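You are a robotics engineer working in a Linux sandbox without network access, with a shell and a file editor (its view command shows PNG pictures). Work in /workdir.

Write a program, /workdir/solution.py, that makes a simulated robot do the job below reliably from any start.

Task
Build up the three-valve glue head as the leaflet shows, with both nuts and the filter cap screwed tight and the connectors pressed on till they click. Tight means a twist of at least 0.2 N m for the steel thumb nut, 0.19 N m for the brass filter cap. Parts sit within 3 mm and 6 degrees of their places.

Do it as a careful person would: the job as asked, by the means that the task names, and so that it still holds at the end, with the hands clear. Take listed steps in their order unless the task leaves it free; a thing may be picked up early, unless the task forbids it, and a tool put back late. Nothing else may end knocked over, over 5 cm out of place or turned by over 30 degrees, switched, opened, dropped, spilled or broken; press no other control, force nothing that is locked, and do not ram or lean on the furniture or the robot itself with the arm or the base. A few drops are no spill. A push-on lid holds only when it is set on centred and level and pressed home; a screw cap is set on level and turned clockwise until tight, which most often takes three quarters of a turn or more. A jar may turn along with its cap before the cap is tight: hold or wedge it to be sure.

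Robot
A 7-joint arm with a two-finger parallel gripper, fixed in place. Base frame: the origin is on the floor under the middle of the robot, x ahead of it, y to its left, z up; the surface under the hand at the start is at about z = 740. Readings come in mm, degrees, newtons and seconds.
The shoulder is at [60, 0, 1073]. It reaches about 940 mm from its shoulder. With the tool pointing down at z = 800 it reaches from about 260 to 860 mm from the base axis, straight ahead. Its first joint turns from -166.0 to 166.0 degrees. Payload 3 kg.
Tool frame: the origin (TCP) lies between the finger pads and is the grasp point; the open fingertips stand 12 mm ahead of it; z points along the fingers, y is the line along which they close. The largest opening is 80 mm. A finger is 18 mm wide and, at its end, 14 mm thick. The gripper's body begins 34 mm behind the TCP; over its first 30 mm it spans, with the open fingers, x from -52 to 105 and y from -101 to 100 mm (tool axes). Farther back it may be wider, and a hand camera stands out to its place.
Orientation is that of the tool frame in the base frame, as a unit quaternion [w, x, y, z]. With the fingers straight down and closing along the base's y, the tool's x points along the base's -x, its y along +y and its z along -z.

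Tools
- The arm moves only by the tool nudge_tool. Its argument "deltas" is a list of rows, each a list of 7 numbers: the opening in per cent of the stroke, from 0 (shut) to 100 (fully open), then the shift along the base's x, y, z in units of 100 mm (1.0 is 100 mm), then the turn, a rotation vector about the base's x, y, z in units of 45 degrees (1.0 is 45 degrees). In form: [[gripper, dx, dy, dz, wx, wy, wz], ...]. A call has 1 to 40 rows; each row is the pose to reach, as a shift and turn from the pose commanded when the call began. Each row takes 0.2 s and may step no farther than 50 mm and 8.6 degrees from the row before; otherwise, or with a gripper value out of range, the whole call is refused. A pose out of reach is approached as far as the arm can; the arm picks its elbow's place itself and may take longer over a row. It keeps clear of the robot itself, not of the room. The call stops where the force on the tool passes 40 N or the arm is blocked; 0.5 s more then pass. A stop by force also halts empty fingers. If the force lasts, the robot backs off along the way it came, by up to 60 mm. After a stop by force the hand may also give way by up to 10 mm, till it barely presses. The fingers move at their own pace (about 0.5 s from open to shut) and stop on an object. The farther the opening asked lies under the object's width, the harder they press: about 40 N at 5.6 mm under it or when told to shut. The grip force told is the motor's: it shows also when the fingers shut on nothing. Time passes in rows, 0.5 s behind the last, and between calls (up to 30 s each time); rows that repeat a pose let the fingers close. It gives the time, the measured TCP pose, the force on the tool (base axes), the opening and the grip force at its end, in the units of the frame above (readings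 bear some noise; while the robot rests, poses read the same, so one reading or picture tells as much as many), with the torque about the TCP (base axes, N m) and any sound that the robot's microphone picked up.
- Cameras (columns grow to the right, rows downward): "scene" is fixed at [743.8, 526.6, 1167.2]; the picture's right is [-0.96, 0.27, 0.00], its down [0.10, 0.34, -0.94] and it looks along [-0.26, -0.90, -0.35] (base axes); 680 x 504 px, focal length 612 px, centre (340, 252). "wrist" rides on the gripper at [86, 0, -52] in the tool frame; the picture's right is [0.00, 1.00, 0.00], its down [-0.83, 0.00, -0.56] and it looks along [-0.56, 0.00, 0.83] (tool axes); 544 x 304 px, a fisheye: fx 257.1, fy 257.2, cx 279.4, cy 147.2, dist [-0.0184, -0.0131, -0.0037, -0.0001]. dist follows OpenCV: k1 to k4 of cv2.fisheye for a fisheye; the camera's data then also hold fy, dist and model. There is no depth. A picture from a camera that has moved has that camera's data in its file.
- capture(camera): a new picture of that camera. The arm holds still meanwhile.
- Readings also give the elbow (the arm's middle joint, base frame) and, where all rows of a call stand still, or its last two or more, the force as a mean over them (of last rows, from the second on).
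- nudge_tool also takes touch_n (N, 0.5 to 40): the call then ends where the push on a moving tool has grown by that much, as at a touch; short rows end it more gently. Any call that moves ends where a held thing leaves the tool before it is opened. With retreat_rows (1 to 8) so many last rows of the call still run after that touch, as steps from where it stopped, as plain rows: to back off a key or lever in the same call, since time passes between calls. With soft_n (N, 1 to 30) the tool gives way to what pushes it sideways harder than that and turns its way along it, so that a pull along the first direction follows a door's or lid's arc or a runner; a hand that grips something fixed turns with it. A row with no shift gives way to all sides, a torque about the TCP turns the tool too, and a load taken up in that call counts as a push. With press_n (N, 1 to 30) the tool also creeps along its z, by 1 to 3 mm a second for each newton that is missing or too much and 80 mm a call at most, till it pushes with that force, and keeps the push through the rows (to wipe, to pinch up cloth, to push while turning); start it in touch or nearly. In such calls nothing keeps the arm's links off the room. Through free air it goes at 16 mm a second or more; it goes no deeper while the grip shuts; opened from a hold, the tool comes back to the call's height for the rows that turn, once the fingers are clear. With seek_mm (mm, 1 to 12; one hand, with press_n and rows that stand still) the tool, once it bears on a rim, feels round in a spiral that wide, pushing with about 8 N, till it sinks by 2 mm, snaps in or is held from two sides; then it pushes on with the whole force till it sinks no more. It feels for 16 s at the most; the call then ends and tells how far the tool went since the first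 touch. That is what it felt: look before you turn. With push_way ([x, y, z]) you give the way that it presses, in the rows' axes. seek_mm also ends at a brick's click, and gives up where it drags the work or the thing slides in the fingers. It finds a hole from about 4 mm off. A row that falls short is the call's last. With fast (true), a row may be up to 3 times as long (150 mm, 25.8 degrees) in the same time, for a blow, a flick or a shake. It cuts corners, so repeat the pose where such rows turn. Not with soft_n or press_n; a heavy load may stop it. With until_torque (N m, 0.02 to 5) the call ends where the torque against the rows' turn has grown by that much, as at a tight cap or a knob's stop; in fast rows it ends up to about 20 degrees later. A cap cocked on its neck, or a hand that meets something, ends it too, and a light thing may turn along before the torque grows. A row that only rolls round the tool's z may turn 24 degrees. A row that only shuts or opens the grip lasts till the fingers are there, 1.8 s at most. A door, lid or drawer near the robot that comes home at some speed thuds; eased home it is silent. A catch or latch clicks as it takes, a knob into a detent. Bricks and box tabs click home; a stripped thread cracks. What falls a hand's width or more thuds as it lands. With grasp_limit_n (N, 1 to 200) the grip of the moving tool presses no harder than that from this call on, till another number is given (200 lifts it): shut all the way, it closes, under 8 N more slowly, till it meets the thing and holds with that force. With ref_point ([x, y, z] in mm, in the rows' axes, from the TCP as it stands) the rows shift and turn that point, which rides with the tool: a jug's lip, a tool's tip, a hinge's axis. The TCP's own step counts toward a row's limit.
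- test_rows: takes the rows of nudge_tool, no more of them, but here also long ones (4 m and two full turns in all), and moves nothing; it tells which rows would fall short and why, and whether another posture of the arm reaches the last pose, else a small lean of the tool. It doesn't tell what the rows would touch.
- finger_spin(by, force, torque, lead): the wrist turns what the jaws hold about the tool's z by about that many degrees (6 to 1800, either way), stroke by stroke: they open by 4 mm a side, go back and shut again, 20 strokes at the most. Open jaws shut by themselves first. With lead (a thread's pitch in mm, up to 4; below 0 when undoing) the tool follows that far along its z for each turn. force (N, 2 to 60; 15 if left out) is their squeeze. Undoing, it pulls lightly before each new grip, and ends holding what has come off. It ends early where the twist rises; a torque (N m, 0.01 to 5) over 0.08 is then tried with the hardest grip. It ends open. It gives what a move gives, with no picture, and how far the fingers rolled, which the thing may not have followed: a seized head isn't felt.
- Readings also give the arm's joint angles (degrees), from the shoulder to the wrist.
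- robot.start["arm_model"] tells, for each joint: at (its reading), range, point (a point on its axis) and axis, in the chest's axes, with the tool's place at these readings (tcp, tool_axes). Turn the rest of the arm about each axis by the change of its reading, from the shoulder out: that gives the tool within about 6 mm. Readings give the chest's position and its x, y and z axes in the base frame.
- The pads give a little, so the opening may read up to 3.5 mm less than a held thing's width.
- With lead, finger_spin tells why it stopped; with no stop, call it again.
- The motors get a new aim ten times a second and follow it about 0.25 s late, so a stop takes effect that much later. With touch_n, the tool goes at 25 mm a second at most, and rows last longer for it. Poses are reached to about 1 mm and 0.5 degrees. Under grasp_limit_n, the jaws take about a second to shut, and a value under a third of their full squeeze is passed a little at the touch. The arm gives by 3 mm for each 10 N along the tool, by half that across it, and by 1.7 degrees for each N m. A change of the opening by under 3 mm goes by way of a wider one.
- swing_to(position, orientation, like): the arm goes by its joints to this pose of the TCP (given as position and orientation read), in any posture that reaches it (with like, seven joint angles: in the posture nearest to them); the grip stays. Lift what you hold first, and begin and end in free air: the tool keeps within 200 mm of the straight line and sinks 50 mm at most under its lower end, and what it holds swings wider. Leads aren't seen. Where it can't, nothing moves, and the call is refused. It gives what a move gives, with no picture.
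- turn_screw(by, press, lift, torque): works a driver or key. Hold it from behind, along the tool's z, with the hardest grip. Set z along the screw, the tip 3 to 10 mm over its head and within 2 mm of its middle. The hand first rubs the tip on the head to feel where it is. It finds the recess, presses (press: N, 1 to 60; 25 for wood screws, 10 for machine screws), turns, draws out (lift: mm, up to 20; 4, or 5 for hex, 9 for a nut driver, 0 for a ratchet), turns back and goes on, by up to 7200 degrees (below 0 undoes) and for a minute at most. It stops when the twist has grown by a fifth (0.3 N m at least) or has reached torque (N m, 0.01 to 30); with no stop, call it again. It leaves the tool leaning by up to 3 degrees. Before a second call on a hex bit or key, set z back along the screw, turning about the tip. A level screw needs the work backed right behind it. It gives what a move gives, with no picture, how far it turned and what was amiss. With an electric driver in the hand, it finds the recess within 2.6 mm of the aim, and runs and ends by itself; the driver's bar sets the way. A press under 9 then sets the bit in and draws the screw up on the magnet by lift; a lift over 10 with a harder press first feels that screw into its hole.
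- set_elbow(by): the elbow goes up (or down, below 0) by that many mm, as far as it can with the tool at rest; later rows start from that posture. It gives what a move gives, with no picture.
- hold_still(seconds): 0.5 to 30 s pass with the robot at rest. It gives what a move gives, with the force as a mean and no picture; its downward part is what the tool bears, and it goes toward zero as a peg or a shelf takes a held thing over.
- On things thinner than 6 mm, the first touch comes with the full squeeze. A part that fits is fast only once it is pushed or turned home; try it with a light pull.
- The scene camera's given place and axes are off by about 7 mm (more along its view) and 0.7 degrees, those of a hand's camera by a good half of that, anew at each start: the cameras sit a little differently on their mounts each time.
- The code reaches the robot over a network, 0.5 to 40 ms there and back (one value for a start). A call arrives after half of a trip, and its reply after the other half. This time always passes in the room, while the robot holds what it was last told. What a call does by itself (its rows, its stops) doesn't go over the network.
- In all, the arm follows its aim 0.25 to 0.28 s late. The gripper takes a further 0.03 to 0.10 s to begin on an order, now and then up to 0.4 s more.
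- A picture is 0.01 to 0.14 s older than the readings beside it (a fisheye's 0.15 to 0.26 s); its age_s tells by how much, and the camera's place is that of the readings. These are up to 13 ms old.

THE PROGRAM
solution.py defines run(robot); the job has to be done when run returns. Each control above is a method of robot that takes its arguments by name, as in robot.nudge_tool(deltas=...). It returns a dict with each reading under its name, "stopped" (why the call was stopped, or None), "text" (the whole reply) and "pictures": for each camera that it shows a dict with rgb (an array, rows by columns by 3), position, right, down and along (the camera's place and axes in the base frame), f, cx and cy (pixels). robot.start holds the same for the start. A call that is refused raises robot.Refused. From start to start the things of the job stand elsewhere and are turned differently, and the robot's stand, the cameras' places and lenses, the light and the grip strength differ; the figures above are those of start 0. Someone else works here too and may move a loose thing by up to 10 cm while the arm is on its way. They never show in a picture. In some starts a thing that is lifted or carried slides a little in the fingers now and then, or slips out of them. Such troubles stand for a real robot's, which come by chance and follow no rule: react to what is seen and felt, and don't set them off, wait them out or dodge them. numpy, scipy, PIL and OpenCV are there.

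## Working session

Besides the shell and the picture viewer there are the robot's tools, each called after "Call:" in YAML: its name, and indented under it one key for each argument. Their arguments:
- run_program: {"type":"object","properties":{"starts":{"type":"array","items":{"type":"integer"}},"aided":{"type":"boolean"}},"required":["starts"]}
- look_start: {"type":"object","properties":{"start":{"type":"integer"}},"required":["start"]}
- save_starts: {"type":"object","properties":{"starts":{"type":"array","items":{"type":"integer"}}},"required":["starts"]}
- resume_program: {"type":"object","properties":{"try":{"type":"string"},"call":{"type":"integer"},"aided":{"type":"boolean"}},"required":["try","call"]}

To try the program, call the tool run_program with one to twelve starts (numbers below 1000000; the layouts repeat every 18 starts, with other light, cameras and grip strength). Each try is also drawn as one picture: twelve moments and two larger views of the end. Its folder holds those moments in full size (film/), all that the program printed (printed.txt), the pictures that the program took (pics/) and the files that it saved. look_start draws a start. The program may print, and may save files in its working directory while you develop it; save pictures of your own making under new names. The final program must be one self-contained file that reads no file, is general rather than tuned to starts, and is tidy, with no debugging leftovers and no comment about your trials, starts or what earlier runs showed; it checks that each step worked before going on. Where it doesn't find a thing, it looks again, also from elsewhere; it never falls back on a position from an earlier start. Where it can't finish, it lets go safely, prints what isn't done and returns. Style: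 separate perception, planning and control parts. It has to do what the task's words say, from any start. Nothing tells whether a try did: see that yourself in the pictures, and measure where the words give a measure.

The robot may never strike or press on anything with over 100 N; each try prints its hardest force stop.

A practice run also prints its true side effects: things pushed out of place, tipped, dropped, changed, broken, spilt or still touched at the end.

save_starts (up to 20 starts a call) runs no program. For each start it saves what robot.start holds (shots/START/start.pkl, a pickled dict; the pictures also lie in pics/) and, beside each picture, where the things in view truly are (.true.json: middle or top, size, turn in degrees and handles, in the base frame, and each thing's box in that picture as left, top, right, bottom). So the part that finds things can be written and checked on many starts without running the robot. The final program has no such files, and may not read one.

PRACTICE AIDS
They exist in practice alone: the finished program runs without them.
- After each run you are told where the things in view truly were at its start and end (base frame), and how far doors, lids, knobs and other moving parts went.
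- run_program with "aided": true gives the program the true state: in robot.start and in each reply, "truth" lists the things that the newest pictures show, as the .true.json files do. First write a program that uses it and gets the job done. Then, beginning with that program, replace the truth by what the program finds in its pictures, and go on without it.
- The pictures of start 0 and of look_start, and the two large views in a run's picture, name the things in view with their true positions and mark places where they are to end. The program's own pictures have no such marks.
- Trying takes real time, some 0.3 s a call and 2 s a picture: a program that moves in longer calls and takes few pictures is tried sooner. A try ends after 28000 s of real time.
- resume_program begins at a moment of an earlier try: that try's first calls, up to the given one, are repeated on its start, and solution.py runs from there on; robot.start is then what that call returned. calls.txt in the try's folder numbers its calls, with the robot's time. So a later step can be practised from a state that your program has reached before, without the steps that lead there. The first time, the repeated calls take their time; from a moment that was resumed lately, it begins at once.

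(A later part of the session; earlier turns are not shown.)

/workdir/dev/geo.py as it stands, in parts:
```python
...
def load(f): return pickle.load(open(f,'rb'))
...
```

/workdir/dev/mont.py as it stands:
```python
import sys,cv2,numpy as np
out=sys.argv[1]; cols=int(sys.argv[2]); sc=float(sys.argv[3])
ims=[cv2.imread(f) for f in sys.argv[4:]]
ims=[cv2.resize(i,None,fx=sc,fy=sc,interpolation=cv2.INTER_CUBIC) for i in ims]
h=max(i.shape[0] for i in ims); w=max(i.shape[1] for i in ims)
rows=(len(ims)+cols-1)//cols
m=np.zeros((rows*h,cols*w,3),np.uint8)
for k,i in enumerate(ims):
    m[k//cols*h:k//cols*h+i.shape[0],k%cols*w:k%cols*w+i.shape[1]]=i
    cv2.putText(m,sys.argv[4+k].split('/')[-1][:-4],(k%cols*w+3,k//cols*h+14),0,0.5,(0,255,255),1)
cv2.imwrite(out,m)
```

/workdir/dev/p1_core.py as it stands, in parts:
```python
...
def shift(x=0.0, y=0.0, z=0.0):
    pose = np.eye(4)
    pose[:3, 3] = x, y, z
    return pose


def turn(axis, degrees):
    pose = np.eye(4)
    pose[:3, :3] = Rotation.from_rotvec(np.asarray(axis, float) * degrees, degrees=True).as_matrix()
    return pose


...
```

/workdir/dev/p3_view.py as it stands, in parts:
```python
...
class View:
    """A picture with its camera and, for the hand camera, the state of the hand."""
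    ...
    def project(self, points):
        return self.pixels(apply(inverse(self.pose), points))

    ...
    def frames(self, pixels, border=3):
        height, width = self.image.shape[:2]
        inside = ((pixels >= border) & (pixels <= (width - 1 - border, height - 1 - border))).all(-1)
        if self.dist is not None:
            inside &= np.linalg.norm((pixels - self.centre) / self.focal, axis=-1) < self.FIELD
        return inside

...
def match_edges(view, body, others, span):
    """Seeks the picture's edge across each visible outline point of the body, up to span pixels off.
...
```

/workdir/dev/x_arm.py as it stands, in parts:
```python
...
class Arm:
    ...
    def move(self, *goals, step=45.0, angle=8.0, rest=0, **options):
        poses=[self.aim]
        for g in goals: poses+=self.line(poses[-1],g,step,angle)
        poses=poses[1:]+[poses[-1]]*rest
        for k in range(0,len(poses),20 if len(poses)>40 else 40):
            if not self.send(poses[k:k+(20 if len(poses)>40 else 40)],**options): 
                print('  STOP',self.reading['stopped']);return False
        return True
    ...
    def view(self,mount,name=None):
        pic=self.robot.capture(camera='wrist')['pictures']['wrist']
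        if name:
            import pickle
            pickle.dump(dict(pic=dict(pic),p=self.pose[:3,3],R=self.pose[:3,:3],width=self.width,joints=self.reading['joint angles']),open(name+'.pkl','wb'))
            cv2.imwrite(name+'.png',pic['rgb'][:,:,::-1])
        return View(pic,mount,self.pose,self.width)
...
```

Call:
resume_program:
  try: "014_start0"
  call: 456
  aided: true

```text
start 0: the program crashed; ended at 890 s after 153 calls; force stops 1, the hardest at 40 N; side effects: gh plug0 is still touched; picture: runs/016_start0/film.png
truly, at the start (base frame, mm): small blue seal middle [692.0, -70.0, 744.0], turned 132.0 degrees; plunger needle middle [780.0, -203.0, 769.0], turned -127.0 degrees; core tube middle [529.0, -101.0, 766.0], turned 118.0 degrees; black valve coil middle [258.0, -564.0, 757.0], turned 138.0 degrees; small blue seal middle [612.0, -310.0, 744.0], turned -180.0 degrees; plunger needle middle [752.0, -239.0, 769.0], turned -127.0 degrees; core tube middle [684.0, -208.0, 766.0], turned 31.0 degrees; black valve coil middle [283.0, -696.0, 757.0], turned 52.0 degrees; small blue seal middle [742.0, -37.0, 744.0], turned 156.0 degrees; plunger needle middle [725.0, -274.0, 769.0], turned -127.0 degrees; core tube middle [422.0, -202.0, 766.0], turned -174.0 degrees; black valve coil middle [100.0, -513.0, 757.0], turned 112.0 degrees; red clamp bar middle [615.0, -411.0, 745.0], turned -141.0 degrees; short filter screen middle [409.0, -290.0, 763.0], turned -26.0 degrees; grey connector middle [443.0, -589.0, 752.0], turned 120.0 degrees; grey connector middle [207.0, -543.0, 752.0], turned -24.0 degrees
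truly, at the end (base frame, mm): small blue seal middle [542.0, -293.0, 800.0], turned 135.0 degrees; core tube middle [542.0, -292.0, 829.0], turned 109.0 degrees; black valve coil middle [533.0, -283.0, 827.0], turned -135.0 degrees; small blue seal middle [497.0, -339.0, 800.0], turned -130.0 degrees; core tube middle [497.0, -338.0, 829.0], turned 36.0 degrees; black valve coil middle [488.0, -329.0, 827.0], turned -136.0 degrees; small blue seal middle [451.0, -384.0, 800.0], turned 131.0 degrees; core tube middle [450.0, -385.0, 829.0], turned -165.0 degrees; black valve coil middle [441.0, -376.0, 827.0], turned -139.0 degrees; red clamp bar middle [496.0, -338.0, 849.0], turned -135.0 degrees; grey connector middle [520.0, -270.0, 856.0], turned -137.0 degrees; grey connector middle [207.0, -543.0, 752.0], turned -24.0 degrees; grey connector middle [601.0, -502.0, 752.0], turned -14.0 degrees; steel thumb nut middle [473.0, -361.0, 861.0], turned 33.0 degrees; steel thumb nut middle [519.0, -315.0, 861.0], turned 35.0 degrees; brass filter cap middle [403.0, -431.0, 818.0], turned 32.0 degrees
 97.9] F [-18.3, -1.9, 2.9] T [-0.11, -0.14, 0.0] w 38.5 ff 40.2 t 826.8 | 
turn p [132.    0.2  97.6] F [-17.8, 0.9, 4.2] T [0.01, 0.04, -0.04] w 38.5 ff 39.7 t 828.7 | 
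[{'name': 'brass filter cap', 'centre': [403.0, -431.0, 819.0], 'size': [40.0, 40.0, 42.0], 'yaw': 161.0, 'tilt': 0, 'foot_top_z': [798.0, 840.0]}]
j7 -146.45175335908743 -142.3
turn p [131.4  -0.2  97.3] F [-17.0, 0.4, 1.8] T [0.0, -0.06, 0.03] w 38.8 ff 40.4 t 836.9 | 
turn p [131.7   0.9  97.1] F [-18.7, -0.7, 4.7] T [-0.02, 0.12, 0.03] w 38.8 ff 39.7 t 838.8 | 
[{'name': 'brass filter cap', 'centre': [403.0, -431.0, 818.0], 'size': [40.0, 40.0, 42.0], 'yaw': 98.0, 'tilt': 0, 'foot_top_z': [797.0, 840.0]}]
j7 -146.4517533590875 -142.8
turn p [131.9  -0.1  96.3] F [-18.2, 1.6, 3.8] T [-0.04, 0.15, 0.0] w 39.3 ff 39.6 t 847.0 | 
turn p [131.9   0.2  95.9] F [-18.2, 0.4, 3.8] T [-0.05, 0.11, 0.01] w 39.3 ff 40.7 t 849.0 | 
[{'name': 'brass filter cap', 'centre': [403.0, -431.0, 818.0], 'size': [40.0, 40.0, 42.0], 'yaw': 48.0, 'tilt': 0, 'foot_top_z': [797.0, 839.0]}]
j7 -146.45175335908743 -142.6
turn p [132.   -0.4  98.4] F [-17.4, 0.8, 2.6] T [0.0, 0.11, 0.03] w 38.8 ff 39.8 t 857.1 | 
turn p [131.9   0.5  98. ] F [-17.5, -0.1, 3.0] T [-0.06, 0.15, 0.06] w 38.9 ff 40.0 t 859.1 | 
[{'name': 'brass filter cap', 'centre': [403.0, -431.0, 818.0], 'size': [40.0, 40.0, 42.0], 'yaw': -18.0, 'tilt': 0, 'foot_top_z': [797.0, 839.0]}]
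== conn 0
aim error [ 5.39  6.01 -0.9 ]
settle (5, array([ 0.61,  0.29, -1.5 ]))
gripped p [ 439.5 -591.    21.4] F [-0.4, -0.3, -0.5] T [-0.02, -0.01, -0.02] w 21.2 ff 40.0 t 883.9 | mean force: [-0.07, 0.02, -0.13]
lifted p [ 439.5 -589.6  820.5] F [-0.9, -0.6, -0.6] T [-0.01, -0.01, 0.03] w 21.2 ff 40.2 t 885.9 | mean force: [-0.17, 0.08, 0.08]
  STOP stopped in row 19: the force on the tool passed its limit at 40 N (the readings are from after the stop); the commanded pose is now the measured one
Traceback (most recent call last):
  File "solution.py", line 30, in run
    put(a,b,MAN@shift(x,0,80)@turn(Z,cy)@shift(k*1.0,-31+(1.5,-1.5,0)[k]),hold,7,34,f'conn{k}',touch=3,release=False)
    ~~~^^^^^^^^^^^^^^^^^^^^^^^^^^^^^^^^^^^^^^^^^^^^^^^^^^^^^^^^^^^^^^^^^^^^^^^^^^^^^^^^^^^^^^^^^^^^^^^^^^^^^^^^^^^^^^
  File "<string>", line 67, in put
AssertionError
```

```bash
cd /workdir; grep -v "STOP stopped in row .*changed" runs/016_start0/printed.txt | cut -c1-350;  r=runs/016_start0; rm view/m.png; python dev/mont.py view/m.png 3 1 $(ls $r/*.png | grep -v film | head -15)
```

```text
aim error [-3.78 -2.46  3.9 ]
settle (5, array([ 0.38, -0.64,  3.5 ]))
gripped p [ 410.3 -290.5   38.3] F [-0.2, -0.1, -1.1] T [-0.01, 0.0, 0.0] w 21.6 ff 19.5 t 663.4 | mean force: [-0.14, 0.03, 0.02]
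lifted p [ 409.9 -291.2  839. ] F [0.1, -0.5, -0.1] T [0.01, -0.04, -0.01] w 21.6 ff 18.9 t 665.3 | mean force: [-0.22, 0.1, 0.1]
settle (3, array([ 0.34, -0.29,  4.3 ]))
down p [131.1  -0.2  82.2] F [0.7, -0.8, 0.8] T [-0.03, -0.05, 0.01] w 21.6 ff 19.2 t 674.9 | stopped in row 9: the force on the tool changed by as much as was asked; the commanded pose now lies on the row's line, as far along as the tool got
   part at [ 0.39  0.22  3.9  -0.02  0.33 -0.09]
[{'name': 'short filter screen', 'centre': [403.0, -431.0, 807.0], 'size': [22.0, 22.0, 46.0], 'yaw': 45.0, 'tilt': 0, 'foot_top_z': [784.0, 830.0]}, {'name': 'brass filter cap', 'centre': [283.0, -315.0, 761.0], 'size': [40.0, 40.0, 42.0], 'yaw': 110.0, 'tilt': 0, 'foot_top_z': [740.0, 782.0]}]
aim error [-1.45  0.67  0.7 ]
settle (5, array([0.25, 0.53, 0.4 ]))
gripped p [ 284.1 -314.8   41.7] F [0.6, 0.2, -0.2] T [0.01, 0.01, -0.01] w 0.0 ff 30.8 t 691.6 | mean force: [0.1, 0.04, -0.04]
lifted p [ 285.2 -314.5  841.7] F [0.3, -0.1, -0.6] T [0.04, -0.01, 0.0] w 0.0 ff 30.4 t 693.5 | mean force: [-0.58, 0.25, 0.0]
truth {'name': 'brass filter cap', 'centre': [262.0, -376.0, 761.0], 'size': [40.0, 40.0, 42.0], 'yaw': 109.0, 'tilt': 0, 'foot_top_z': [740.0, 782.0]}
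0.7551765149628001 [ 262.54 -376.12  740.  ]
aim error [-2.34  0.62  0.5 ]
settle (5, array([-0.16, -0.52,  0.8 ]))
gripped p [ 262.5 -376.5   40.7] F [-1.2, 0.9, 0.2] T [-0.02, 0.04, 0.05] w 39.5 ff 40.2 t 707.6 | mean force: [-0.24, -0.05, 0.06]
lifted p [ 262.4 -376.7  841.8] F [-0.2, -1.1, -1.4] T [-0.02, 0.04, 0.01] w 39.5 ff 40.1 t 709.6 | mean force: [0.03, 0.03, -1.32]
settle (2, array([-0.02,  0.34,  0.6 ]))
down p [132.1  -0.2 101.7] F [0.1, 1.4, 1.0] T [-0.02, 0.02, -0.01] w 39.5 ff 40.4 t 718.9 | stopped in row 9: the force on the tool changed by as much as was asked; the commanded pose now lies on the row's line, as far along as the tool got
   part at [ 0.37  0.14  4.    0.14  0.06 -0.26]
j7 -96.2625129889376 -99.7
turn p [132.2  -0.2 101.5] F [-0.2, -0.8, 3.3] T [0.01, 0.02, 0.02] w 39.5 ff 40.3 t 721.7 | 
turn p [132.4  -0.1 101.3] F [1.2, 1.1, 0.9] T [-0.22, 0.31, -0.01] w 39.5 ff 40.3 t 723.7 | 
[{'name': 'brass filter cap', 'centre': [403.0, -431.0, 821.0], 'size': [40.0, 40.0, 42.0], 'yaw': 94.0, 'tilt': 0, 'foot_top_z': [800.0, 843.0]}]
j7 -146.4517533578869 -144.5
turn p [133.1  -0.2 100.6] F [-4.2, 2.4, 4.5] T [-0.02, 0.05, 0.03] w 39.4 ff 40.3 t 732.6 | 
turn p [132.8  -0.6 100.3] F [-4.0, 3.5, 5.3] T [0.03, 0.0, 0.03] w 39.4 ff 40.3 t 734.6 | 
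[{'name': 'brass filter cap', 'centre': [403.0, -431.0, 821.0], 'size': [40.0, 40.0, 42.0], 'yaw': -6.0, 'tilt': 0, 'foot_top_z': [800.0, 842.0]}]
j7 -146.45175335796694 -144.5
turn p [133.3  -0.2  98.7] F [-6.3, 3.7, 4.3] T [-0.04, -0.07, 0.02] w 39.1 ff 40.2 t 743.2 | 
turn p [133.1  -1.2  98.7] F [-8.6, 4.2, 4.8] T [-0.05, -0.03, -0.02] w 39.1 ff 39.8 t 745.1 | 
[{'name': 'brass filter cap', 'centre': [403.0, -431.0, 821.0], 'size': [40.0, 40.0, 42.0], 'yaw': -106.0, 'tilt': 0, 'foot_top_z': [800.0, 842.0]}]
j7 -146.4517533590875 -143.7
turn p [134.   -0.4  97. ] F [-11.5, 3.1, 4.9] T [-0.06, -0.06, 0.05] w 39.2 ff 40.2 t 753.3 | 
turn p [133.3  -1.3  96.6] F [-11.4, 5.0, 3.9] T [-0.01, 0.07, 0.02] w 39.2 ff 39.7 t 755.2 | 
[{'name': 'brass filter cap', 'centre': [403.0, -431.0, 820.0], 'size': [40.0, 40.0, 42.0], 'yaw': 154.0, 'tilt': 0, 'foot_top_z': [799.0, 841.0]}]
j7 -146.45175335908743 -143.8
turn p [135.4  -0.4  98.5] F [-21.4, 2.8, 3.9] T [-0.04, 0.05, 0.12] w 38.9 ff 40.1 t 763.9 | 
turn p [133.9  -2.   98.5] F [-22.7, 8.3, 4.4] T [-0.11, 0.13, 0.06] w 38.8 ff 40.1 t 765.9 | 
[{'name': 'brass filter cap', 'centre': [403.0, -431.0, 820.0], 'size': [40.0, 40.0, 42.0], 'yaw': 72.0, 'tilt': 0, 'foot_top_z': [799.0, 841.0]}]
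j7 -146.45175335908743 -143.8
turn p [135.   -0.2  98.4] F [-28.6, 7.2, 4.6] T [-0.14, 0.03, 0.09] w 39.2 ff 40.0 t 774.8 | 
turn p [131.7   0.7  98.4] F [-20.2, 7.2, 3.9] T [0.09, 0.05, 0.0] w 39.2 ff 39.3 t 776.7 | 
[{'name': 'brass filter cap', 'centre': [403.0, -431.0, 820.0], 'size': [40.0, 40.0, 42.0], 'yaw': 37.0, 'tilt': 0, 'foot_top_z': [799.0, 841.0]}]
j7 -146.45175335908743 -143.5
turn p [134.   -0.1  98.5] F [-19.3, 1.8, 2.3] T [0.04, 0.23, 0.01] w 39.2 ff 40.1 t 785.8 | 
turn p [133.1  -1.   98.3] F [-20.6, 7.6, 3.3] T [-0.07, 0.13, 0.05] w 38.9 ff 40.3 t 787.7 | 
[{'name': 'brass filter cap', 'centre': [403.0, -431.0, 820.0], 'size': [40.0, 40.0, 42.0], 'yaw': 8.0, 'tilt': 0, 'foot_top_z': [799.0, 841.0]}]
j7 -146.45175335908743 -143.9
turn p [133.5  -0.2  98.4] F [-19.9, 3.8, 3.1] T [-0.06, 0.14, 0.06] w 39.2 ff 39.9 t 795.8 | 
turn p [131.9   0.3  98.2] F [-17.3, 5.5, 2.8] T [-0.01, 0.12, 0.03] w 39.0 ff 39.2 t 798.0 | 
[{'name': 'brass filter cap', 'centre': [403.0, -431.0, 819.0], 'size': [40.0, 40.0, 42.0], 'yaw': -47.0, 'tilt': 0, 'foot_top_z': [798.0, 840.0]}]
j7 -146.45175335908743 -143.1
turn p [133.   -0.2  97.6] F [-17.5, 1.6, 4.5] T [-0.02, 0.18, -0.03] w 38.9 ff 40.3 t 806.1 | 
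turn p [132.7  -0.7  97.4] F [-17.2, 3.5, 4.5] T [-0.02, 0.1, 0.01] w 39.0 ff 40.1 t 808.1 | 
[{'name': 'brass filter cap', 'centre': [403.0, -431.0, 819.0], 'size': [40.0, 40.0, 42.0], 'yaw': -83.0, 'tilt': 0, 'foot_top_z': [798.0, 840.0]}]
j7 -146.4517533590875 -142.3
turn p [132.2  -0.2  97.3] F [-19.8, 2.0, 3.3] T [-0.06, -0.09, 0.04] w 39.5 ff 39.7 t 816.7 | 
turn p [131.8   0.3  97.2] F [-17.9, 2.0, 3.9] T [0.02, 0.11, 0.03] w 39.5 ff 39.8 t 818.6 | 
[{'name': 'brass filter cap', 'centre': [403.0, -431.0, 819.0], 'size': [40.0, 40.0, 42.0], 'yaw': -147.0, 'tilt': 0, 'foot_top_z': [798.0, 840.0]}]
j7 -146.45175335908743 -143.0
turn p [132.3  -0.2  97.9] F [-18.3, -1.9, 2.9] T [-0.11, -0.14, 0.0] w 38.5 ff 40.2 t 826.8 | 
turn p [132.    0.2  97.6] F [-17.8, 0.9, 4.2] T [0.01, 0.04, -0.04] w 38.5 ff 39.7 t 828.7 | 
[{'name': 'brass filter cap', 'centre': [403.0, -431.0, 819.0], 'size': [40.0, 40.0, 42.0], 'yaw': 161.0, 'tilt': 0, 'foot_top_z': [798.0, 840.0]}]
j7 -146.45175335908743 -142.3
turn p [131.4  -0.2  97.3] F [-17.0, 0.4, 1.8] T [0.0, -0.06, 0.03] w 38.8 ff 40.4 t 836.9 | 
turn p [131.7   0.9  97.1] F [-18.7, -0.7, 4.7] T [-0.02, 0.12, 0.03] w 38.8 ff 39.7 t 838.8 | 
[{'name': 'brass filter cap', 'centre': [403.0, -431.0, 818.0], 'size': [40.0, 40.0, 42.0], 'yaw': 98.0, 'tilt': 0, 'foot_top_z': [797.0, 840.0]}]
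j7 -146.4517533590875 -142.8
turn p [131.9  -0.1  96.3] F [-18.2, 1.6, 3.8] T [-0.04, 0.15, 0.0] w 39.3 ff 39.6 t 847.0 | 
turn p [131.9   0.2  95.9] F [-18.2, 0.4, 3.8] T [-0.05, 0.11, 0.01] w 39.3 ff 40.7 t 849.0 | 
[{'name': 'brass filter cap', 'centre': [403.0, -431.0, 818.0], 'size': [40.0, 40.0, 42.0], 'yaw': 48.0, 'tilt': 0, 'foot_top_z': [797.0, 839.0]}]
j7 -146.45175335908743 -142.6
turn p [132.   -0.4  98.4] F [-17.4, 0.8, 2.6] T [0.0, 0.11, 0.03] w 38.8 ff 39.8 t 857.1 | 
turn p [131.9   0.5  98. ] F [-17.5, -0.1, 3.0] T [-0.06, 0.15, 0.06] w 38.9 ff 40.0 t 859.1 | 
[{'name': 'brass filter cap', 'centre': [403.0, -431.0, 818.0], 'size': [40.0, 40.0, 42.0], 'yaw': -18.0, 'tilt': 0, 'foot_top_z': [797.0, 839.0]}]
== conn 0
aim error [ 5.39  6.01 -0.9 ]
settle (5, array([ 0.61,  0.29, -1.5 ]))
gripped p [ 439.5 -591.    21.4] F [-0.4, -0.3, -0.5] T [-0.02, -0.01, -0.02] w 21.2 ff 40.0 t 883.9 | mean force: [-0.07, 0.02, -0.13]
lifted p [ 439.5 -589.6  820.5] F [-0.9, -0.6, -0.6] T [-0.01, -0.01, 0.03] w 21.2 ff 40.2 t 885.9 | mean force: [-0.17, 0.08, 0.08]
  STOP stopped in row 19: the force on the tool passed its limit at 40 N (the readings are from after the stop); the commanded pose is now the measured one
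Traceback (most recent call last):
  File "solution.py", line 30, in run
    put(a,b,MAN@shift(x,0,80)@turn(Z,cy)@shift(k*1.0,-31+(1.5,-1.5,0)[k]),hold,7,34,f'conn{k}',touch=3,release=False)
    ~~~^^^^^^^^^^^^^^^^^^^^^^^^^^^^^^^^^^^^^^^^^^^^^^^^^^^^^^^^^^^^^^^^^^^^^^^^^^^^^^^^^^^^^^^^^^^^^^^^^^^^^^^^^^^^^^
  File "<string>", line 67, in put
AssertionError
```

View /workdir/view/m.png

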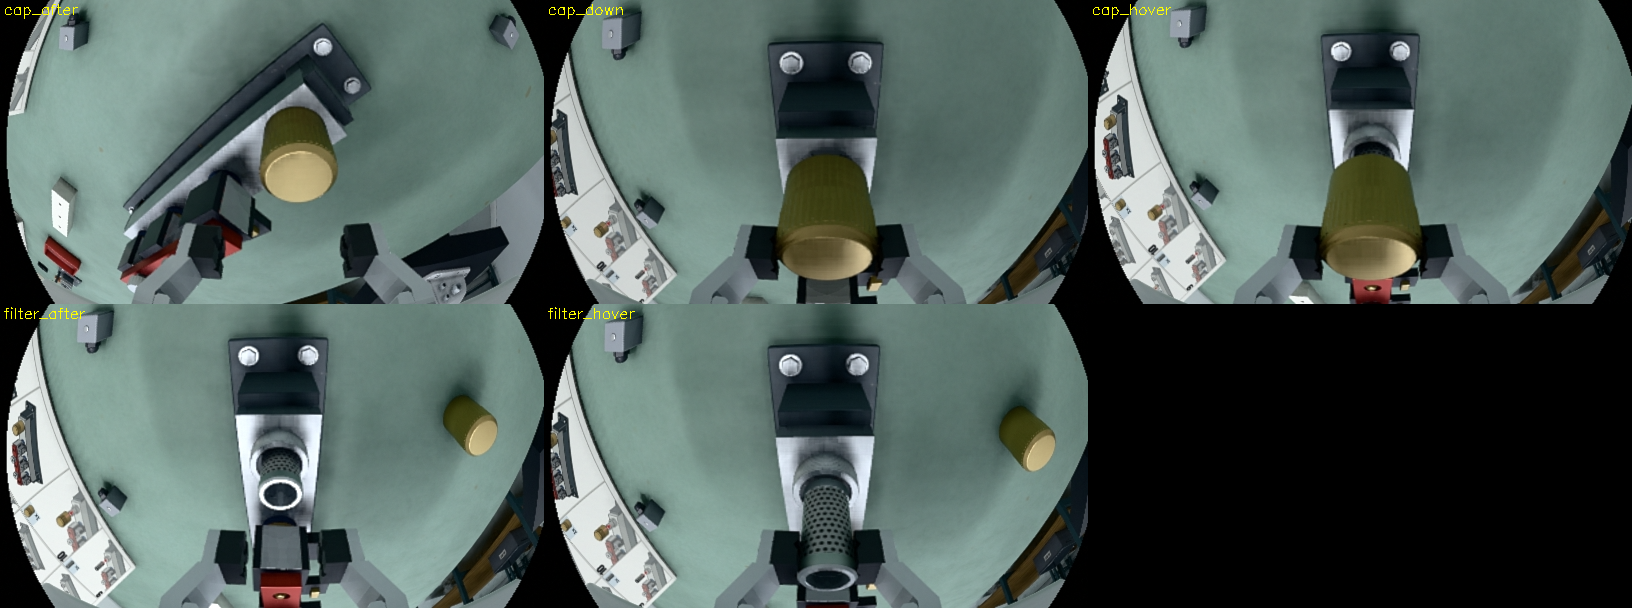

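```bash
cd /workdir; cat > solution.py <<'E'
exec(open('/workdir/dev/x_head.py').read())
def run(robot):
    a=Arm(robot)
    for k,az in enumerate((0,-45,45)):
        a.move(turn(Z,az)@shift(470,0,1110)@turn(Y,22)@DOWN,rest=3)
        a.view(None,f'over{k}')
    print(a.reading['joint angles'])
E
```

```text
(no output)
```

Call:
run_program:
  starts: [18,19,20,21,22,23]
  aided: true

```text
start 18: the program ran to its end; ended at 9 s after 6 calls; force stops 0; side effects: none; picture: runs/017_start18/film.png
truly, at the start (base frame, mm): small blue seal middle [692.0, -70.0, 744.0], turned 132.0 degrees; plunger needle middle [780.0, -203.0, 769.0], turned -127.0 degrees; core tube middle [529.0, -101.0, 766.0], turned 118.0 degrees; black valve coil middle [258.0, -564.0, 757.0], turned 138.0 degrees; small blue seal middle [612.0, -310.0, 744.0], turned -180.0 degrees; plunger needle middle [752.0, -239.0, 769.0], turned -127.0 degrees; core tube middle [684.0, -208.0, 766.0], turned 31.0 degrees; black valve coil middle [283.0, -696.0, 757.0], turned 52.0 degrees; small blue seal middle [742.0, -37.0, 744.0], turned 156.0 degrees; plunger needle middle [725.0, -274.0, 769.0], turned -127.0 degrees; core tube middle [422.0, -202.0, 766.0], turned -174.0 degrees; black valve coil middle [100.0, -513.0, 757.0], turned 112.0 degrees; red clamp bar middle [615.0, -411.0, 745.0], turned -141.0 degrees; short filter screen middle [409.0, -290.0, 763.0], turned -26.0 degrees; grey connector middle [443.0, -589.0, 752.0], turned 120.0 degrees; grey connector middle [207.0, -543.0, 752.0], turned -24.0 degrees
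truly, at the end (base frame, mm): small blue seal middle [692.0, -70.0, 744.0], turned 132.0 degrees; plunger needle middle [780.0, -203.0, 769.0], turned -127.0 degrees; core tube middle [529.0, -101.0, 766.0], turned 118.0 degrees; black valve coil middle [258.0, -564.0, 757.0], turned 138.0 degrees; small blue seal middle [612.0, -310.0, 744.0], turned -180.0 degrees; plunger needle middle [752.0, -239.0, 769.0], turned -127.0 degrees; core tube middle [684.0, -208.0, 766.0], turned 31.0 degrees; black valve coil middle [283.0, -696.0, 757.0], turned 52.0 degrees; small blue seal middle [742.0, -37.0, 744.0], turned 156.0 degrees; plunger needle middle [725.0, -274.0, 769.0], turned -127.0 degrees; core tube middle [422.0, -202.0, 766.0], turned -174.0 degrees; black valve coil middle [100.0, -513.0, 757.0], turned 112.0 degrees; red clamp bar middle [615.0, -411.0, 745.0], turned -141.0 degrees; short filter screen middle [409.0, -290.0, 763.0], turned -26.0 degrees; grey connector middle [443.0, -589.0, 752.0], turned 120.0 degrees; grey connector middle [207.0, -543.0, 752.0], turned -24.0 degrees
[16.5, -9.3, 31.3, 119.2, 5.6, 91.1, 0.6]

start 19: the program ran to its end; ended at 9 s after 6 calls; force stops 0; side effects: none; picture: runs/017_start19/film.png
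truly, at the start (base frame, mm): small blue seal middle [437.0, 780.0, 744.0], turned -89.0 degrees; plunger needle middle [234.0, 684.0, 769.0], turned -58.0 degrees; core tube middle [131.0, 685.0, 766.0], turned 10.0 degrees; black valve coil middle [632.0, 245.0, 757.0], turned 62.0 degrees; small blue seal middle [290.0, 842.0, 744.0], turned -139.0 degrees; plunger needle middle [258.0, 646.0, 769.0], turned -58.0 degrees; core tube middle [545.0, 598.0, 766.0], turned -58.0 degrees; black valve coil middle [615.0, 483.0, 757.0], turned 1.0 degrees; small blue seal middle [360.0, 362.0, 744.0], turned 174.0 degrees; plunger needle middle [282.0, 608.0, 769.0], turned -58.0 degrees; core tube middle [406.0, 697.0, 766.0], turned 86.0 degrees; black valve coil middle [545.0, 122.0, 757.0], turned -103.0 degrees; red clamp bar middle [453.0, 357.0, 745.0], turned 135.0 degrees; short filter screen middle [711.0, 384.0, 763.0], turned 9.0 degrees; grey connector middle [407.0, 272.0, 752.0], turned 72.0 degrees; grey connector middle [552.0, 446.0, 752.0], turned -178.0 degrees
truly, at the end (base frame, mm): small blue seal middle [437.0, 780.0, 744.0], turned -89.0 degrees; plunger needle middle [234.0, 684.0, 769.0], turned -58.0 degrees; core tube middle [131.0, 685.0, 766.0], turned 10.0 degrees; black valve coil middle [632.0, 245.0, 757.0], turned 62.0 degrees; small blue seal middle [290.0, 842.0, 744.0], turned -139.0 degrees; plunger needle middle [258.0, 646.0, 769.0], turned -58.0 degrees; core tube middle [545.0, 598.0, 766.0], turned -58.0 degrees; black valve coil middle [615.0, 483.0, 757.0], turned 1.0 degrees; small blue seal middle [360.0, 362.0, 744.0], turned 174.0 degrees; plunger needle middle [282.0, 608.0, 769.0], turned -58.0 degrees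; core tube middle [406.0, 697.0, 766.0], turned 86.0 degrees; black valve coil middle [545.0, 122.0, 757.0], turned -103.0 degrees; red clamp bar middle [453.0, 357.0, 745.0], turned 135.0 degrees; short filter screen middle [711.0, 384.0, 763.0], turned 9.0 degrees; grey connector middle [407.0, 272.0, 752.0], turned 72.0 degrees; grey connector middle [552.0, 446.0, 752.0], turned -178.0 degrees
[28.0, -8.5, 20.9, 119.2, 4.1, 90.7, 2.4]

start 20: the program ran to its end; ended at 10 s after 6 calls; force stops 0; side effects: none; picture: runs/017_start20/film.png
truly, at the start (base frame, mm): small blue seal middle [729.0, 417.0, 744.0], turned -8.0 degrees; plunger needle middle [637.0, 403.0, 769.0], turned -120.0 degrees; core tube middle [458.0, 211.0, 766.0], turned -20.0 degrees; black valve coil middle [412.0, -105.0, 757.0], turned 156.0 degrees; small blue seal middle [477.0, 441.0, 744.0], turned -133.0 degrees; plunger needle middle [614.0, 364.0, 769.0], turned -120.0 degrees; core tube middle [661.0, 480.0, 766.0], turned 26.0 degrees; black valve coil middle [511.0, -22.0, 757.0], turned -40.0 degrees; small blue seal middle [738.0, 285.0, 744.0], turned 162.0 degrees; plunger needle middle [591.0, 325.0, 769.0], turned -120.0 degrees; core tube middle [733.0, 359.0, 766.0], turned 43.0 degrees; black valve coil middle [734.0, -277.0, 757.0], turned 44.0 degrees; red clamp bar middle [724.0, 157.0, 745.0], turned -33.0 degrees; short filter screen middle [742.0, -116.0, 763.0], turned -98.0 degrees; grey connector middle [468.0, 111.0, 752.0], turned -164.0 degrees; grey connector middle [795.0, -185.0, 752.0], turned 7.0 degrees
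truly, at the end (base frame, mm): small blue seal middle [729.0, 417.0, 744.0], turned -8.0 degrees; plunger needle middle [637.0, 403.0, 769.0], turned -120.0 degrees; core tube middle [458.0, 211.0, 766.0], turned -20.0 degrees; black valve coil middle [412.0, -105.0, 757.0], turned 156.0 degrees; small blue seal middle [477.0, 441.0, 744.0], turned -133.0 degrees; plunger needle middle [614.0, 364.0, 769.0], turned -120.0 degrees; core tube middle [661.0, 480.0, 766.0], turned 26.0 degrees; black valve coil middle [511.0, -22.0, 757.0], turned -40.0 degrees; small blue seal middle [738.0, 285.0, 744.0], turned 162.0 degrees; plunger needle middle [591.0, 325.0, 769.0], turned -120.0 degrees; core tube middle [733.0, 359.0, 766.0], turned 43.0 degrees; black valve coil middle [734.0, -277.0, 757.0], turned 44.0 degrees; red clamp bar middle [724.0, 157.0, 745.0], turned -33.0 degrees; short filter screen middle [742.0, -116.0, 763.0], turned -98.0 degrees; grey connector middle [468.0, 111.0, 752.0], turned -164.0 degrees; grey connector middle [795.0, -185.0, 752.0], turned 7.0 degrees
[52.6, -8.0, -2.4, 119.4, 1.4, 90.5, 5.1]

start 21: the program ran to its end; ended at 8 s after 6 calls; force stops 1, the hardest at 40 N; side effects: none; picture: runs/017_start21/film.png
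truly, at the start (base frame, mm): small blue seal middle [236.0, 649.0, 744.0], turned 38.0 degrees; plunger needle middle [306.0, 813.0, 769.0], turned -62.0 degrees; core tube middle [408.0, 812.0, 766.0], turned -66.0 degrees; black valve coil middle [591.0, 173.0, 757.0], turned -130.0 degrees; small blue seal middle [180.0, 762.0, 744.0], turned -70.0 degrees; plunger needle middle [327.0, 773.0, 769.0], turned -62.0 degrees; core tube middle [508.0, 748.0, 766.0], turned -157.0 degrees; black valve coil middle [843.0, 404.0, 757.0], turned -110.0 degrees; small blue seal middle [41.0, 706.0, 744.0], turned 78.0 degrees; plunger needle middle [348.0, 733.0, 769.0], turned -62.0 degrees; core tube middle [520.0, 572.0, 766.0], turned 172.0 degrees; black valve coil middle [768.0, 275.0, 757.0], turned 141.0 degrees; red clamp bar middle [545.0, 622.0, 745.0], turned -44.0 degrees; short filter screen middle [267.0, 685.0, 763.0], turned 150.0 degrees; grey connector middle [290.0, 517.0, 752.0], turned -108.0 degrees; grey connector middle [457.0, 410.0, 752.0], turned -9.0 degrees
truly, at the end (base frame, mm): small blue seal middle [236.0, 649.0, 744.0], turned 38.0 degrees; plunger needle middle [306.0, 813.0, 769.0], turned -62.0 degrees; core tube middle [408.0, 812.0, 766.0], turned -66.0 degrees; black valve coil middle [591.0, 173.0, 757.0], turned -130.0 degrees; small blue seal middle [180.0, 762.0, 744.0], turned -70.0 degrees; plunger needle middle [327.0, 773.0, 769.0], turned -62.0 degrees; core tube middle [508.0, 748.0, 766.0], turned -157.0 degrees; black valve coil middle [843.0, 404.0, 757.0], turned -110.0 degrees; small blue seal middle [41.0, 706.0, 744.0], turned 78.0 degrees; plunger needle middle [348.0, 733.0, 769.0], turned -62.0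 degrees; core tube middle [520.0, 572.0, 766.0], turned 172.0 degrees; black valve coil middle [768.0, 275.0, 757.0], turned 141.0 degrees; red clamp bar middle [545.0, 622.0, 745.0], turned -44.0 degrees; short filter screen middle [267.0, 685.0, 763.0], turned 150.0 degrees; grey connector middle [290.0, 517.0, 752.0], turned -108.0 degrees; grey connector middle [457.0, 410.0, 752.0], turned -9.0 degrees
  STOP stopped in row 7: the force on the tool passed its limit at 40 N (the readings are from after the stop); the commanded pose is now the measured one
[41.1, -8.2, 8.2, 119.5, 2.7, 90.6, 3.4]

start 22: the program ran to its end; ended at 9 s after 6 calls; force stops 0; side effects: none; picture: runs/017_start22/film.png
truly, at the start (base frame, mm): plunger needle middle [706.0, 356.0, 769.0], turned -91.0 degrees; core tube middle [588.0, 464.0, 766.0], turned 175.0 degrees; black valve coil middle [557.0, -370.0, 757.0], turned -42.0 degrees; small blue seal middle [400.0, 224.0, 744.0], turned 98.0 degrees; plunger needle middle [706.0, 311.0, 769.0], turned -91.0 degrees; core tube middle [510.0, 173.0, 766.0], turned -68.0 degrees; black valve coil middle [573.0, -202.0, 757.0], turned 91.0 degrees; small blue seal middle [633.0, 275.0, 744.0], turned 116.0 degrees; plunger needle middle [705.0, 266.0, 769.0], turned -91.0 degrees; core tube middle [449.0, 412.0, 766.0], turned -62.0 degrees; black valve coil middle [419.0, 0.0, 757.0], turned -81.0 degrees; red clamp bar middle [721.0, 93.0, 745.0], turned -119.0 degrees; short filter screen middle [618.0, -110.0, 763.0], turned -167.0 degrees; grey connector middle [751.0, -161.0, 752.0], turned -145.0 degrees; grey connector middle [788.0, -319.0, 752.0], turned 89.0 degrees; grey connector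 middle [642.0, 47.0, 752.0], turned -166.0 degrees
truly, at the end (base frame, mm): plunger needle middle [706.0, 356.0, 769.0], turned -91.0 degrees; core tube middle [588.0, 464.0, 766.0], turned 175.0 degrees; black valve coil middle [557.0, -370.0, 757.0], turned -42.0 degrees; small blue seal middle [400.0, 224.0, 744.0], turned 98.0 degrees; plunger needle middle [706.0, 311.0, 769.0], turned -91.0 degrees; core tube middle [510.0, 173.0, 766.0], turned -68.0 degrees; black valve coil middle [573.0, -202.0, 757.0], turned 91.0 degrees; small blue seal middle [633.0, 275.0, 744.0], turned 116.0 degrees; plunger needle middle [705.0, 266.0, 769.0], turned -91.0 degrees; core tube middle [449.0, 412.0, 766.0], turned -62.0 degrees; black valve coil middle [419.0, 0.0, 757.0], turned -81.0 degrees; red clamp bar middle [721.0, 93.0, 745.0], turned -119.0 degrees; short filter screen middle [618.0, -110.0, 763.0], turned -167.0 degrees; grey connector middle [751.0, -161.0, 752.0], turned -145.0 degrees; grey connector middle [788.0, -319.0, 752.0], turned 89.0 degrees; grey connector middle [642.0, 47.0, 752.0], turned -166.0 degrees
[27.8, -8.4, 20.6, 119.4, 4.1, 90.7, 2.0]

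start 23: the program ran to its end; ended at 9 s after 6 calls; force stops 0; side effects: none; picture: runs/017_start23/film.png
truly, at the start (base frame, mm): small blue seal middle [716.0, 348.0, 744.0], turned -144.0 degrees; plunger needle middle [551.0, 320.0, 769.0], turned -127.0 degrees; core tube middle [490.0, 155.0, 766.0], turned -81.0 degrees; black valve coil middle [674.0, -131.0, 757.0], turned -28.0 degrees; small blue seal middle [491.0, -12.0, 744.0], turned 91.0 degrees; plunger needle middle [523.0, 285.0, 769.0], turned -127.0 degrees; core tube middle [723.0, 476.0, 766.0], turned -41.0 degrees; black valve coil middle [547.0, -196.0, 757.0], turned -31.0 degrees; small blue seal middle [727.0, -31.0, 744.0], turned 149.0 degrees; plunger needle middle [496.0, 249.0, 769.0], turned -127.0 degrees; core tube middle [512.0, 455.0, 766.0], turned -160.0 degrees; black valve coil middle [462.0, -101.0, 757.0], turned -85.0 degrees; red clamp bar middle [704.0, 208.0, 745.0], turned -34.0 degrees; short filter screen middle [758.0, -227.0, 763.0], turned 179.0 degrees; grey connector middle [676.0, -48.0, 752.0], turned -166.0 degrees; grey connector middle [429.0, 56.0, 752.0], turned 85.0 degrees
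truly, at the end (base frame, mm): small blue seal middle [716.0, 348.0, 744.0], turned -144.0 degrees; plunger needle middle [551.0, 320.0, 769.0], turned -127.0 degrees; core tube middle [490.0, 155.0, 766.0], turned -81.0 degrees; black valve coil middle [674.0, -131.0, 757.0], turned -28.0 degrees; small blue seal middle [491.0, -12.0, 744.0], turned 91.0 degrees; plunger needle middle [523.0, 285.0, 769.0], turned -127.0 degrees; core tube middle [723.0, 476.0, 766.0], turned -41.0 degrees; black valve coil middle [547.0, -196.0, 757.0], turned -31.0 degrees; small blue seal middle [727.0, -31.0, 744.0], turned 149.0 degrees; plunger needle middle [496.0, 249.0, 769.0], turned -127.0 degrees; core tube middle [512.0, 455.0, 766.0], turned -160.0 degrees; black valve coil middle [462.0, -101.0, 757.0], turned -85.0 degrees; red clamp bar middle [704.0, 208.0, 745.0], turned -34.0 degrees; short filter screen middle [758.0, -227.0, 763.0], turned 179.0 degrees; grey connector middle [676.0, -48.0, 752.0], turned -166.0 degrees; grey connector middle [429.0, 56.0, 752.0], turned 85.0 degrees
[18.6, -9.3, 29.3, 119.4, 5.2, 90.8, 0.9]
```

```bash
cd /workdir; ls runs | tail -7; rm view/m.png; python dev/mont.py view/m.png 3 1 $(ls runs/*_start{18,19,20,21}/over*.png)
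```

```text
016_start0
017_start18
017_start19
017_start20
017_start21
017_start22
017_start23
```

View /workdir/view/m.png

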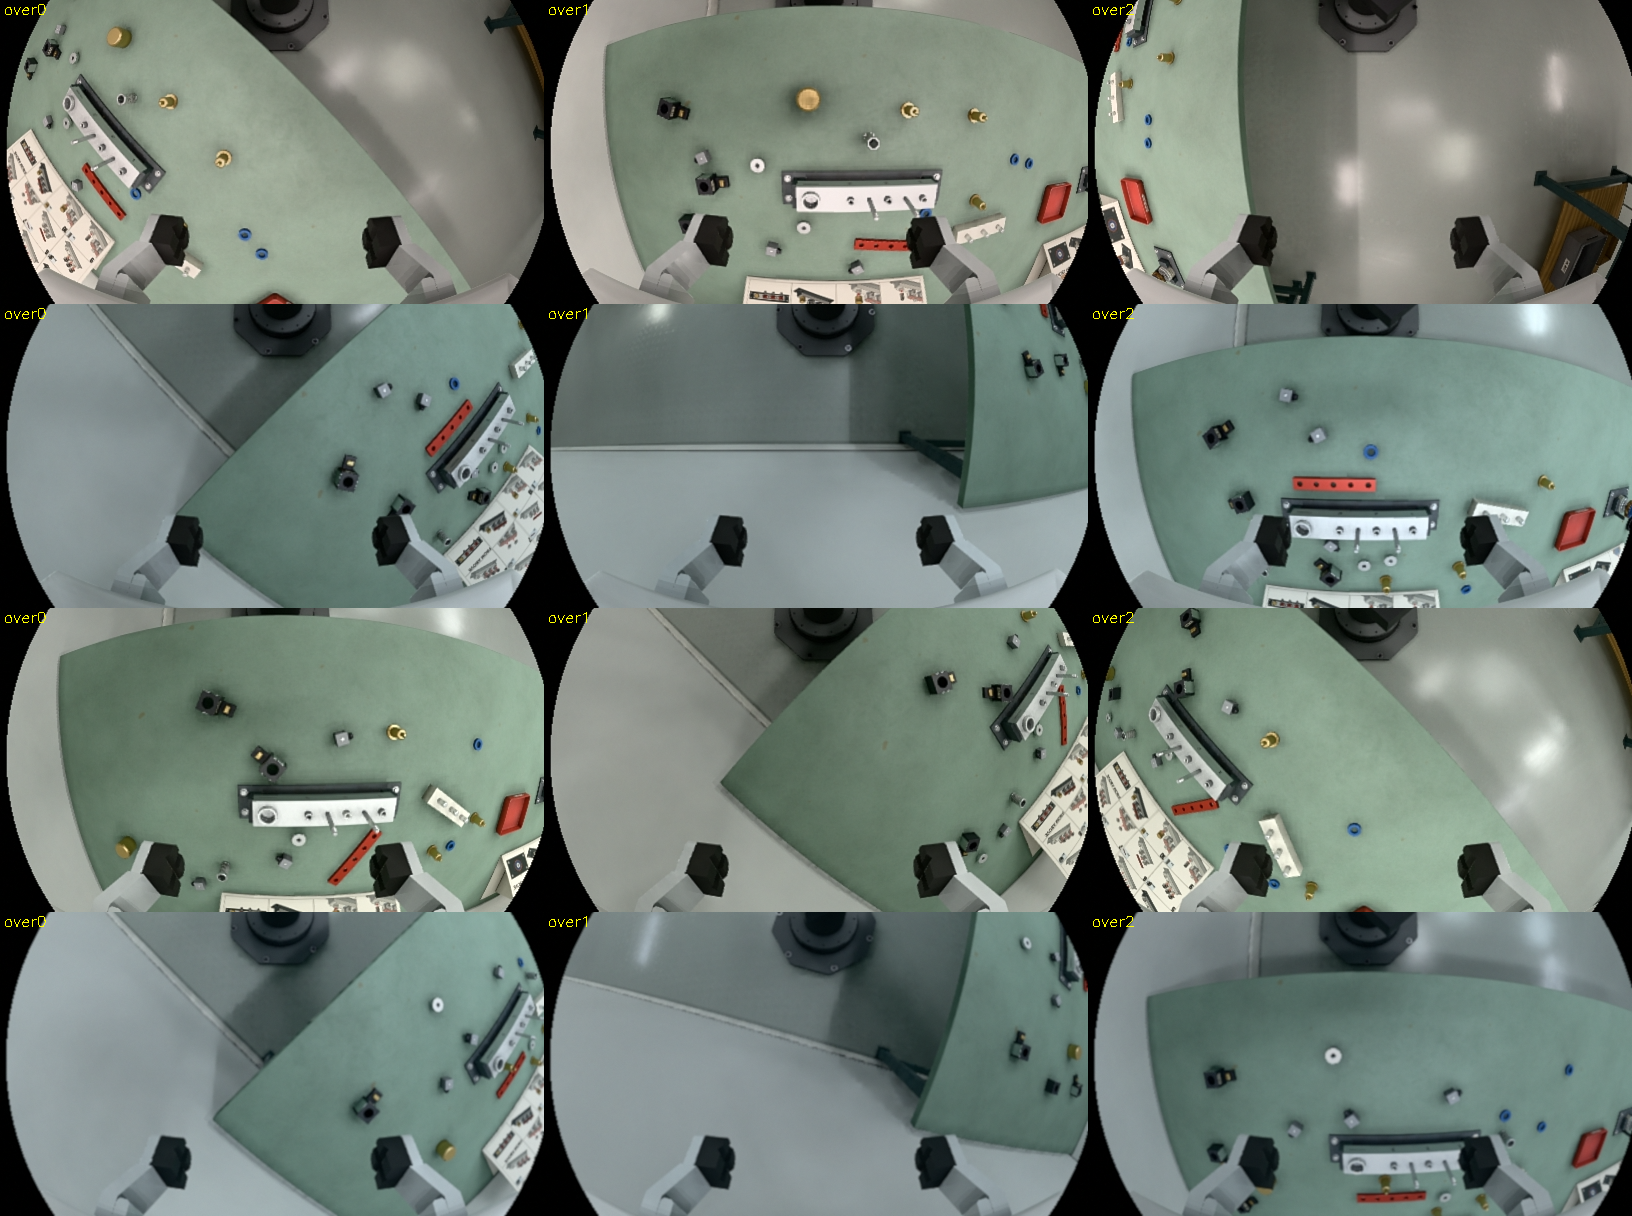

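```bash
cd /workdir/dev; cat > p3b_find.py <<'E'
# ----------------------------------------------------------------------------------------------
# Perception: colours, silhouettes and the search for things
# ----------------------------------------------------------------------------------------------


def ramp(values, zero, one):
    return np.clip((values - zero) / (one - zero), 0, 1)


def colour_maps(image, valid):
    """For each material, how much each pixel looks like it (0 to 1), judged against the green table top."""
    logs = np.log(cv2.GaussianBlur(image, (0, 0), 0.6) + 12)
    tones = np.dstack([logs[..., 0] - logs[..., 1], logs[..., 2] - logs[..., 1], logs[..., 1]])
    lit = tones[valid & (image[..., 1] > 45)]
    counts, reds, blues = np.histogram2d(lit[:, 0], lit[:, 1], 70, [(-0.6, 0.1), (-0.5, 0.2)])
    greenish = np.add.outer(reds[1:], blues[1:]) < -0.16
    peak = np.unravel_index(np.argmax(ndimage.gaussian_filter(counts * greenish, 1.5)), counts.shape)
    ground = np.array([reds[peak[0]] + 0.005, blues[peak[1]] + 0.005])
    plain = (valid & (np.abs(tones[..., :2] - ground).max(2) < 0.05)).astype(np.float32)
    usual = np.r_[ground, np.median(tones[plain > 0, 2]) if plain.any() else 4.8]
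    spread = lambda values: cv2.resize(cv2.GaussianBlur(values[::4, ::4], (0, 0), 5), image.shape[1::-1])
    local = (spread(tones * plain[..., None]) + 0.02 * usual) / (spread(plain)[..., None] + 0.02)
    red, blue, light = np.moveaxis((tones - local).astype(np.float32), 2, 0)
    maps = {'red': ramp(red, 0.45, 0.7) * ramp(red + blue, 0.3, 0.55),
            'blue': ramp(blue - red, 0.2, 0.45) * ramp(blue, 0.12, 0.3)}
    maps['brass'] = ramp(red - blue, 0.1, 0.3) * (1 - maps['red'])
    pale = np.maximum(ramp(red + blue, 0.04, 0.16), ramp(np.abs(light + 0.1), 0.45, 0.8))
    maps['grey'] = pale * (1 - np.max(list(maps.values()), 0))
    maps['thing'] = np.max(list(maps.values()), 0)
    maps['white'] = maps['thing'] * ramp(light, -0.1, 0.15)
    maps['light'] = light
    return maps
E
cat > d_head.py <<'E'
import pickle,glob,json,time,sys
for _f in ('p1_core','p2_kit','p3_view','p3b_find'): exec(compile(open('/workdir/dev/%s.py'%_f).read(),_f,'exec'))
np.set_printoptions(precision=2,suppress=True,linewidth=200)
ZOOM_DOUBT=0.01; WOBBLE=[.15,.15,.15,.04,.04,.04]
def mkview(f,mount=None):
    r=pickle.load(open(f,'rb'));T=shift(*r['p']);T[:3,:3]=r['R']
    v=View(r['pic'],mount,T,r['width']);v.name=f;return v
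def overlay(view,bodies,sc=2,crop=None,others=None):
    im=cv2.resize(view.image.astype(np.uint8)[:,:,::-1],None,fx=sc,fy=sc,interpolation=cv2.INTER_CUBIC)
    for b in bodies:
        pts=match_edges(view,b,bodies if others is None else others,2)[0]
        if len(pts):
            for u in view.project(pts): cv2.circle(im,tuple(np.round(((u+.5)*sc-.5)*4).astype(int)),3,(0,0,255) if b.kind!='bar' else (0,255,255),-1,cv2.LINE_AA,2)
    if crop is not None:
        u=view.project(crop[0]);h=crop[1]
        im=cv2.copyMakeBorder(im,*[int(h*sc)]*4,cv2.BORDER_CONSTANT)
        x,y=np.round(np.clip(u,0,view.image.shape[1::-1])*sc).astype(int);im=im[y:y+2*int(h*sc),x:x+2*int(h*sc)]
    return im
def grid(ims,cols,out='/workdir/view/m.png'):
    h=max(i.shape[0] for i in ims); w=max(i.shape[1] for i in ims)
    m=np.zeros(((len(ims)+cols-1)//cols*h,cols*w,3),np.uint8)
    for k,i in enumerate(ims): m[k//cols*h:k//cols*h+i.shape[0],k%cols*w:k%cols*w+i.shape[1]]=i
    cv2.imwrite(out,m)
E
cat > t1.py <<'E'
exec(open('d_head.py').read())
ims=[]
for f in ['017_start18/over1','017_start19/over2','017_start20/over0','017_start21/over2','005_start0/c3','005_start0/filt_0_0']:
    v=mkview('../runs/'+f+'.pkl');h,w=v.image.shape[:2]
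    m=colour_maps(v.image,v.frames(np.dstack(np.meshgrid(np.arange(w),np.arange(h)))))
    c=np.dstack([m['grey']+m['blue'],m['grey']+m['brass'],m['grey']+m['red']+m['brass']]).clip(0,1)*255
    ims+=[v.image[:,:,::-1].astype(np.uint8),c.astype(np.uint8)]
grid(ims,4)
E
python t1.py
```

```text
(no output)
```

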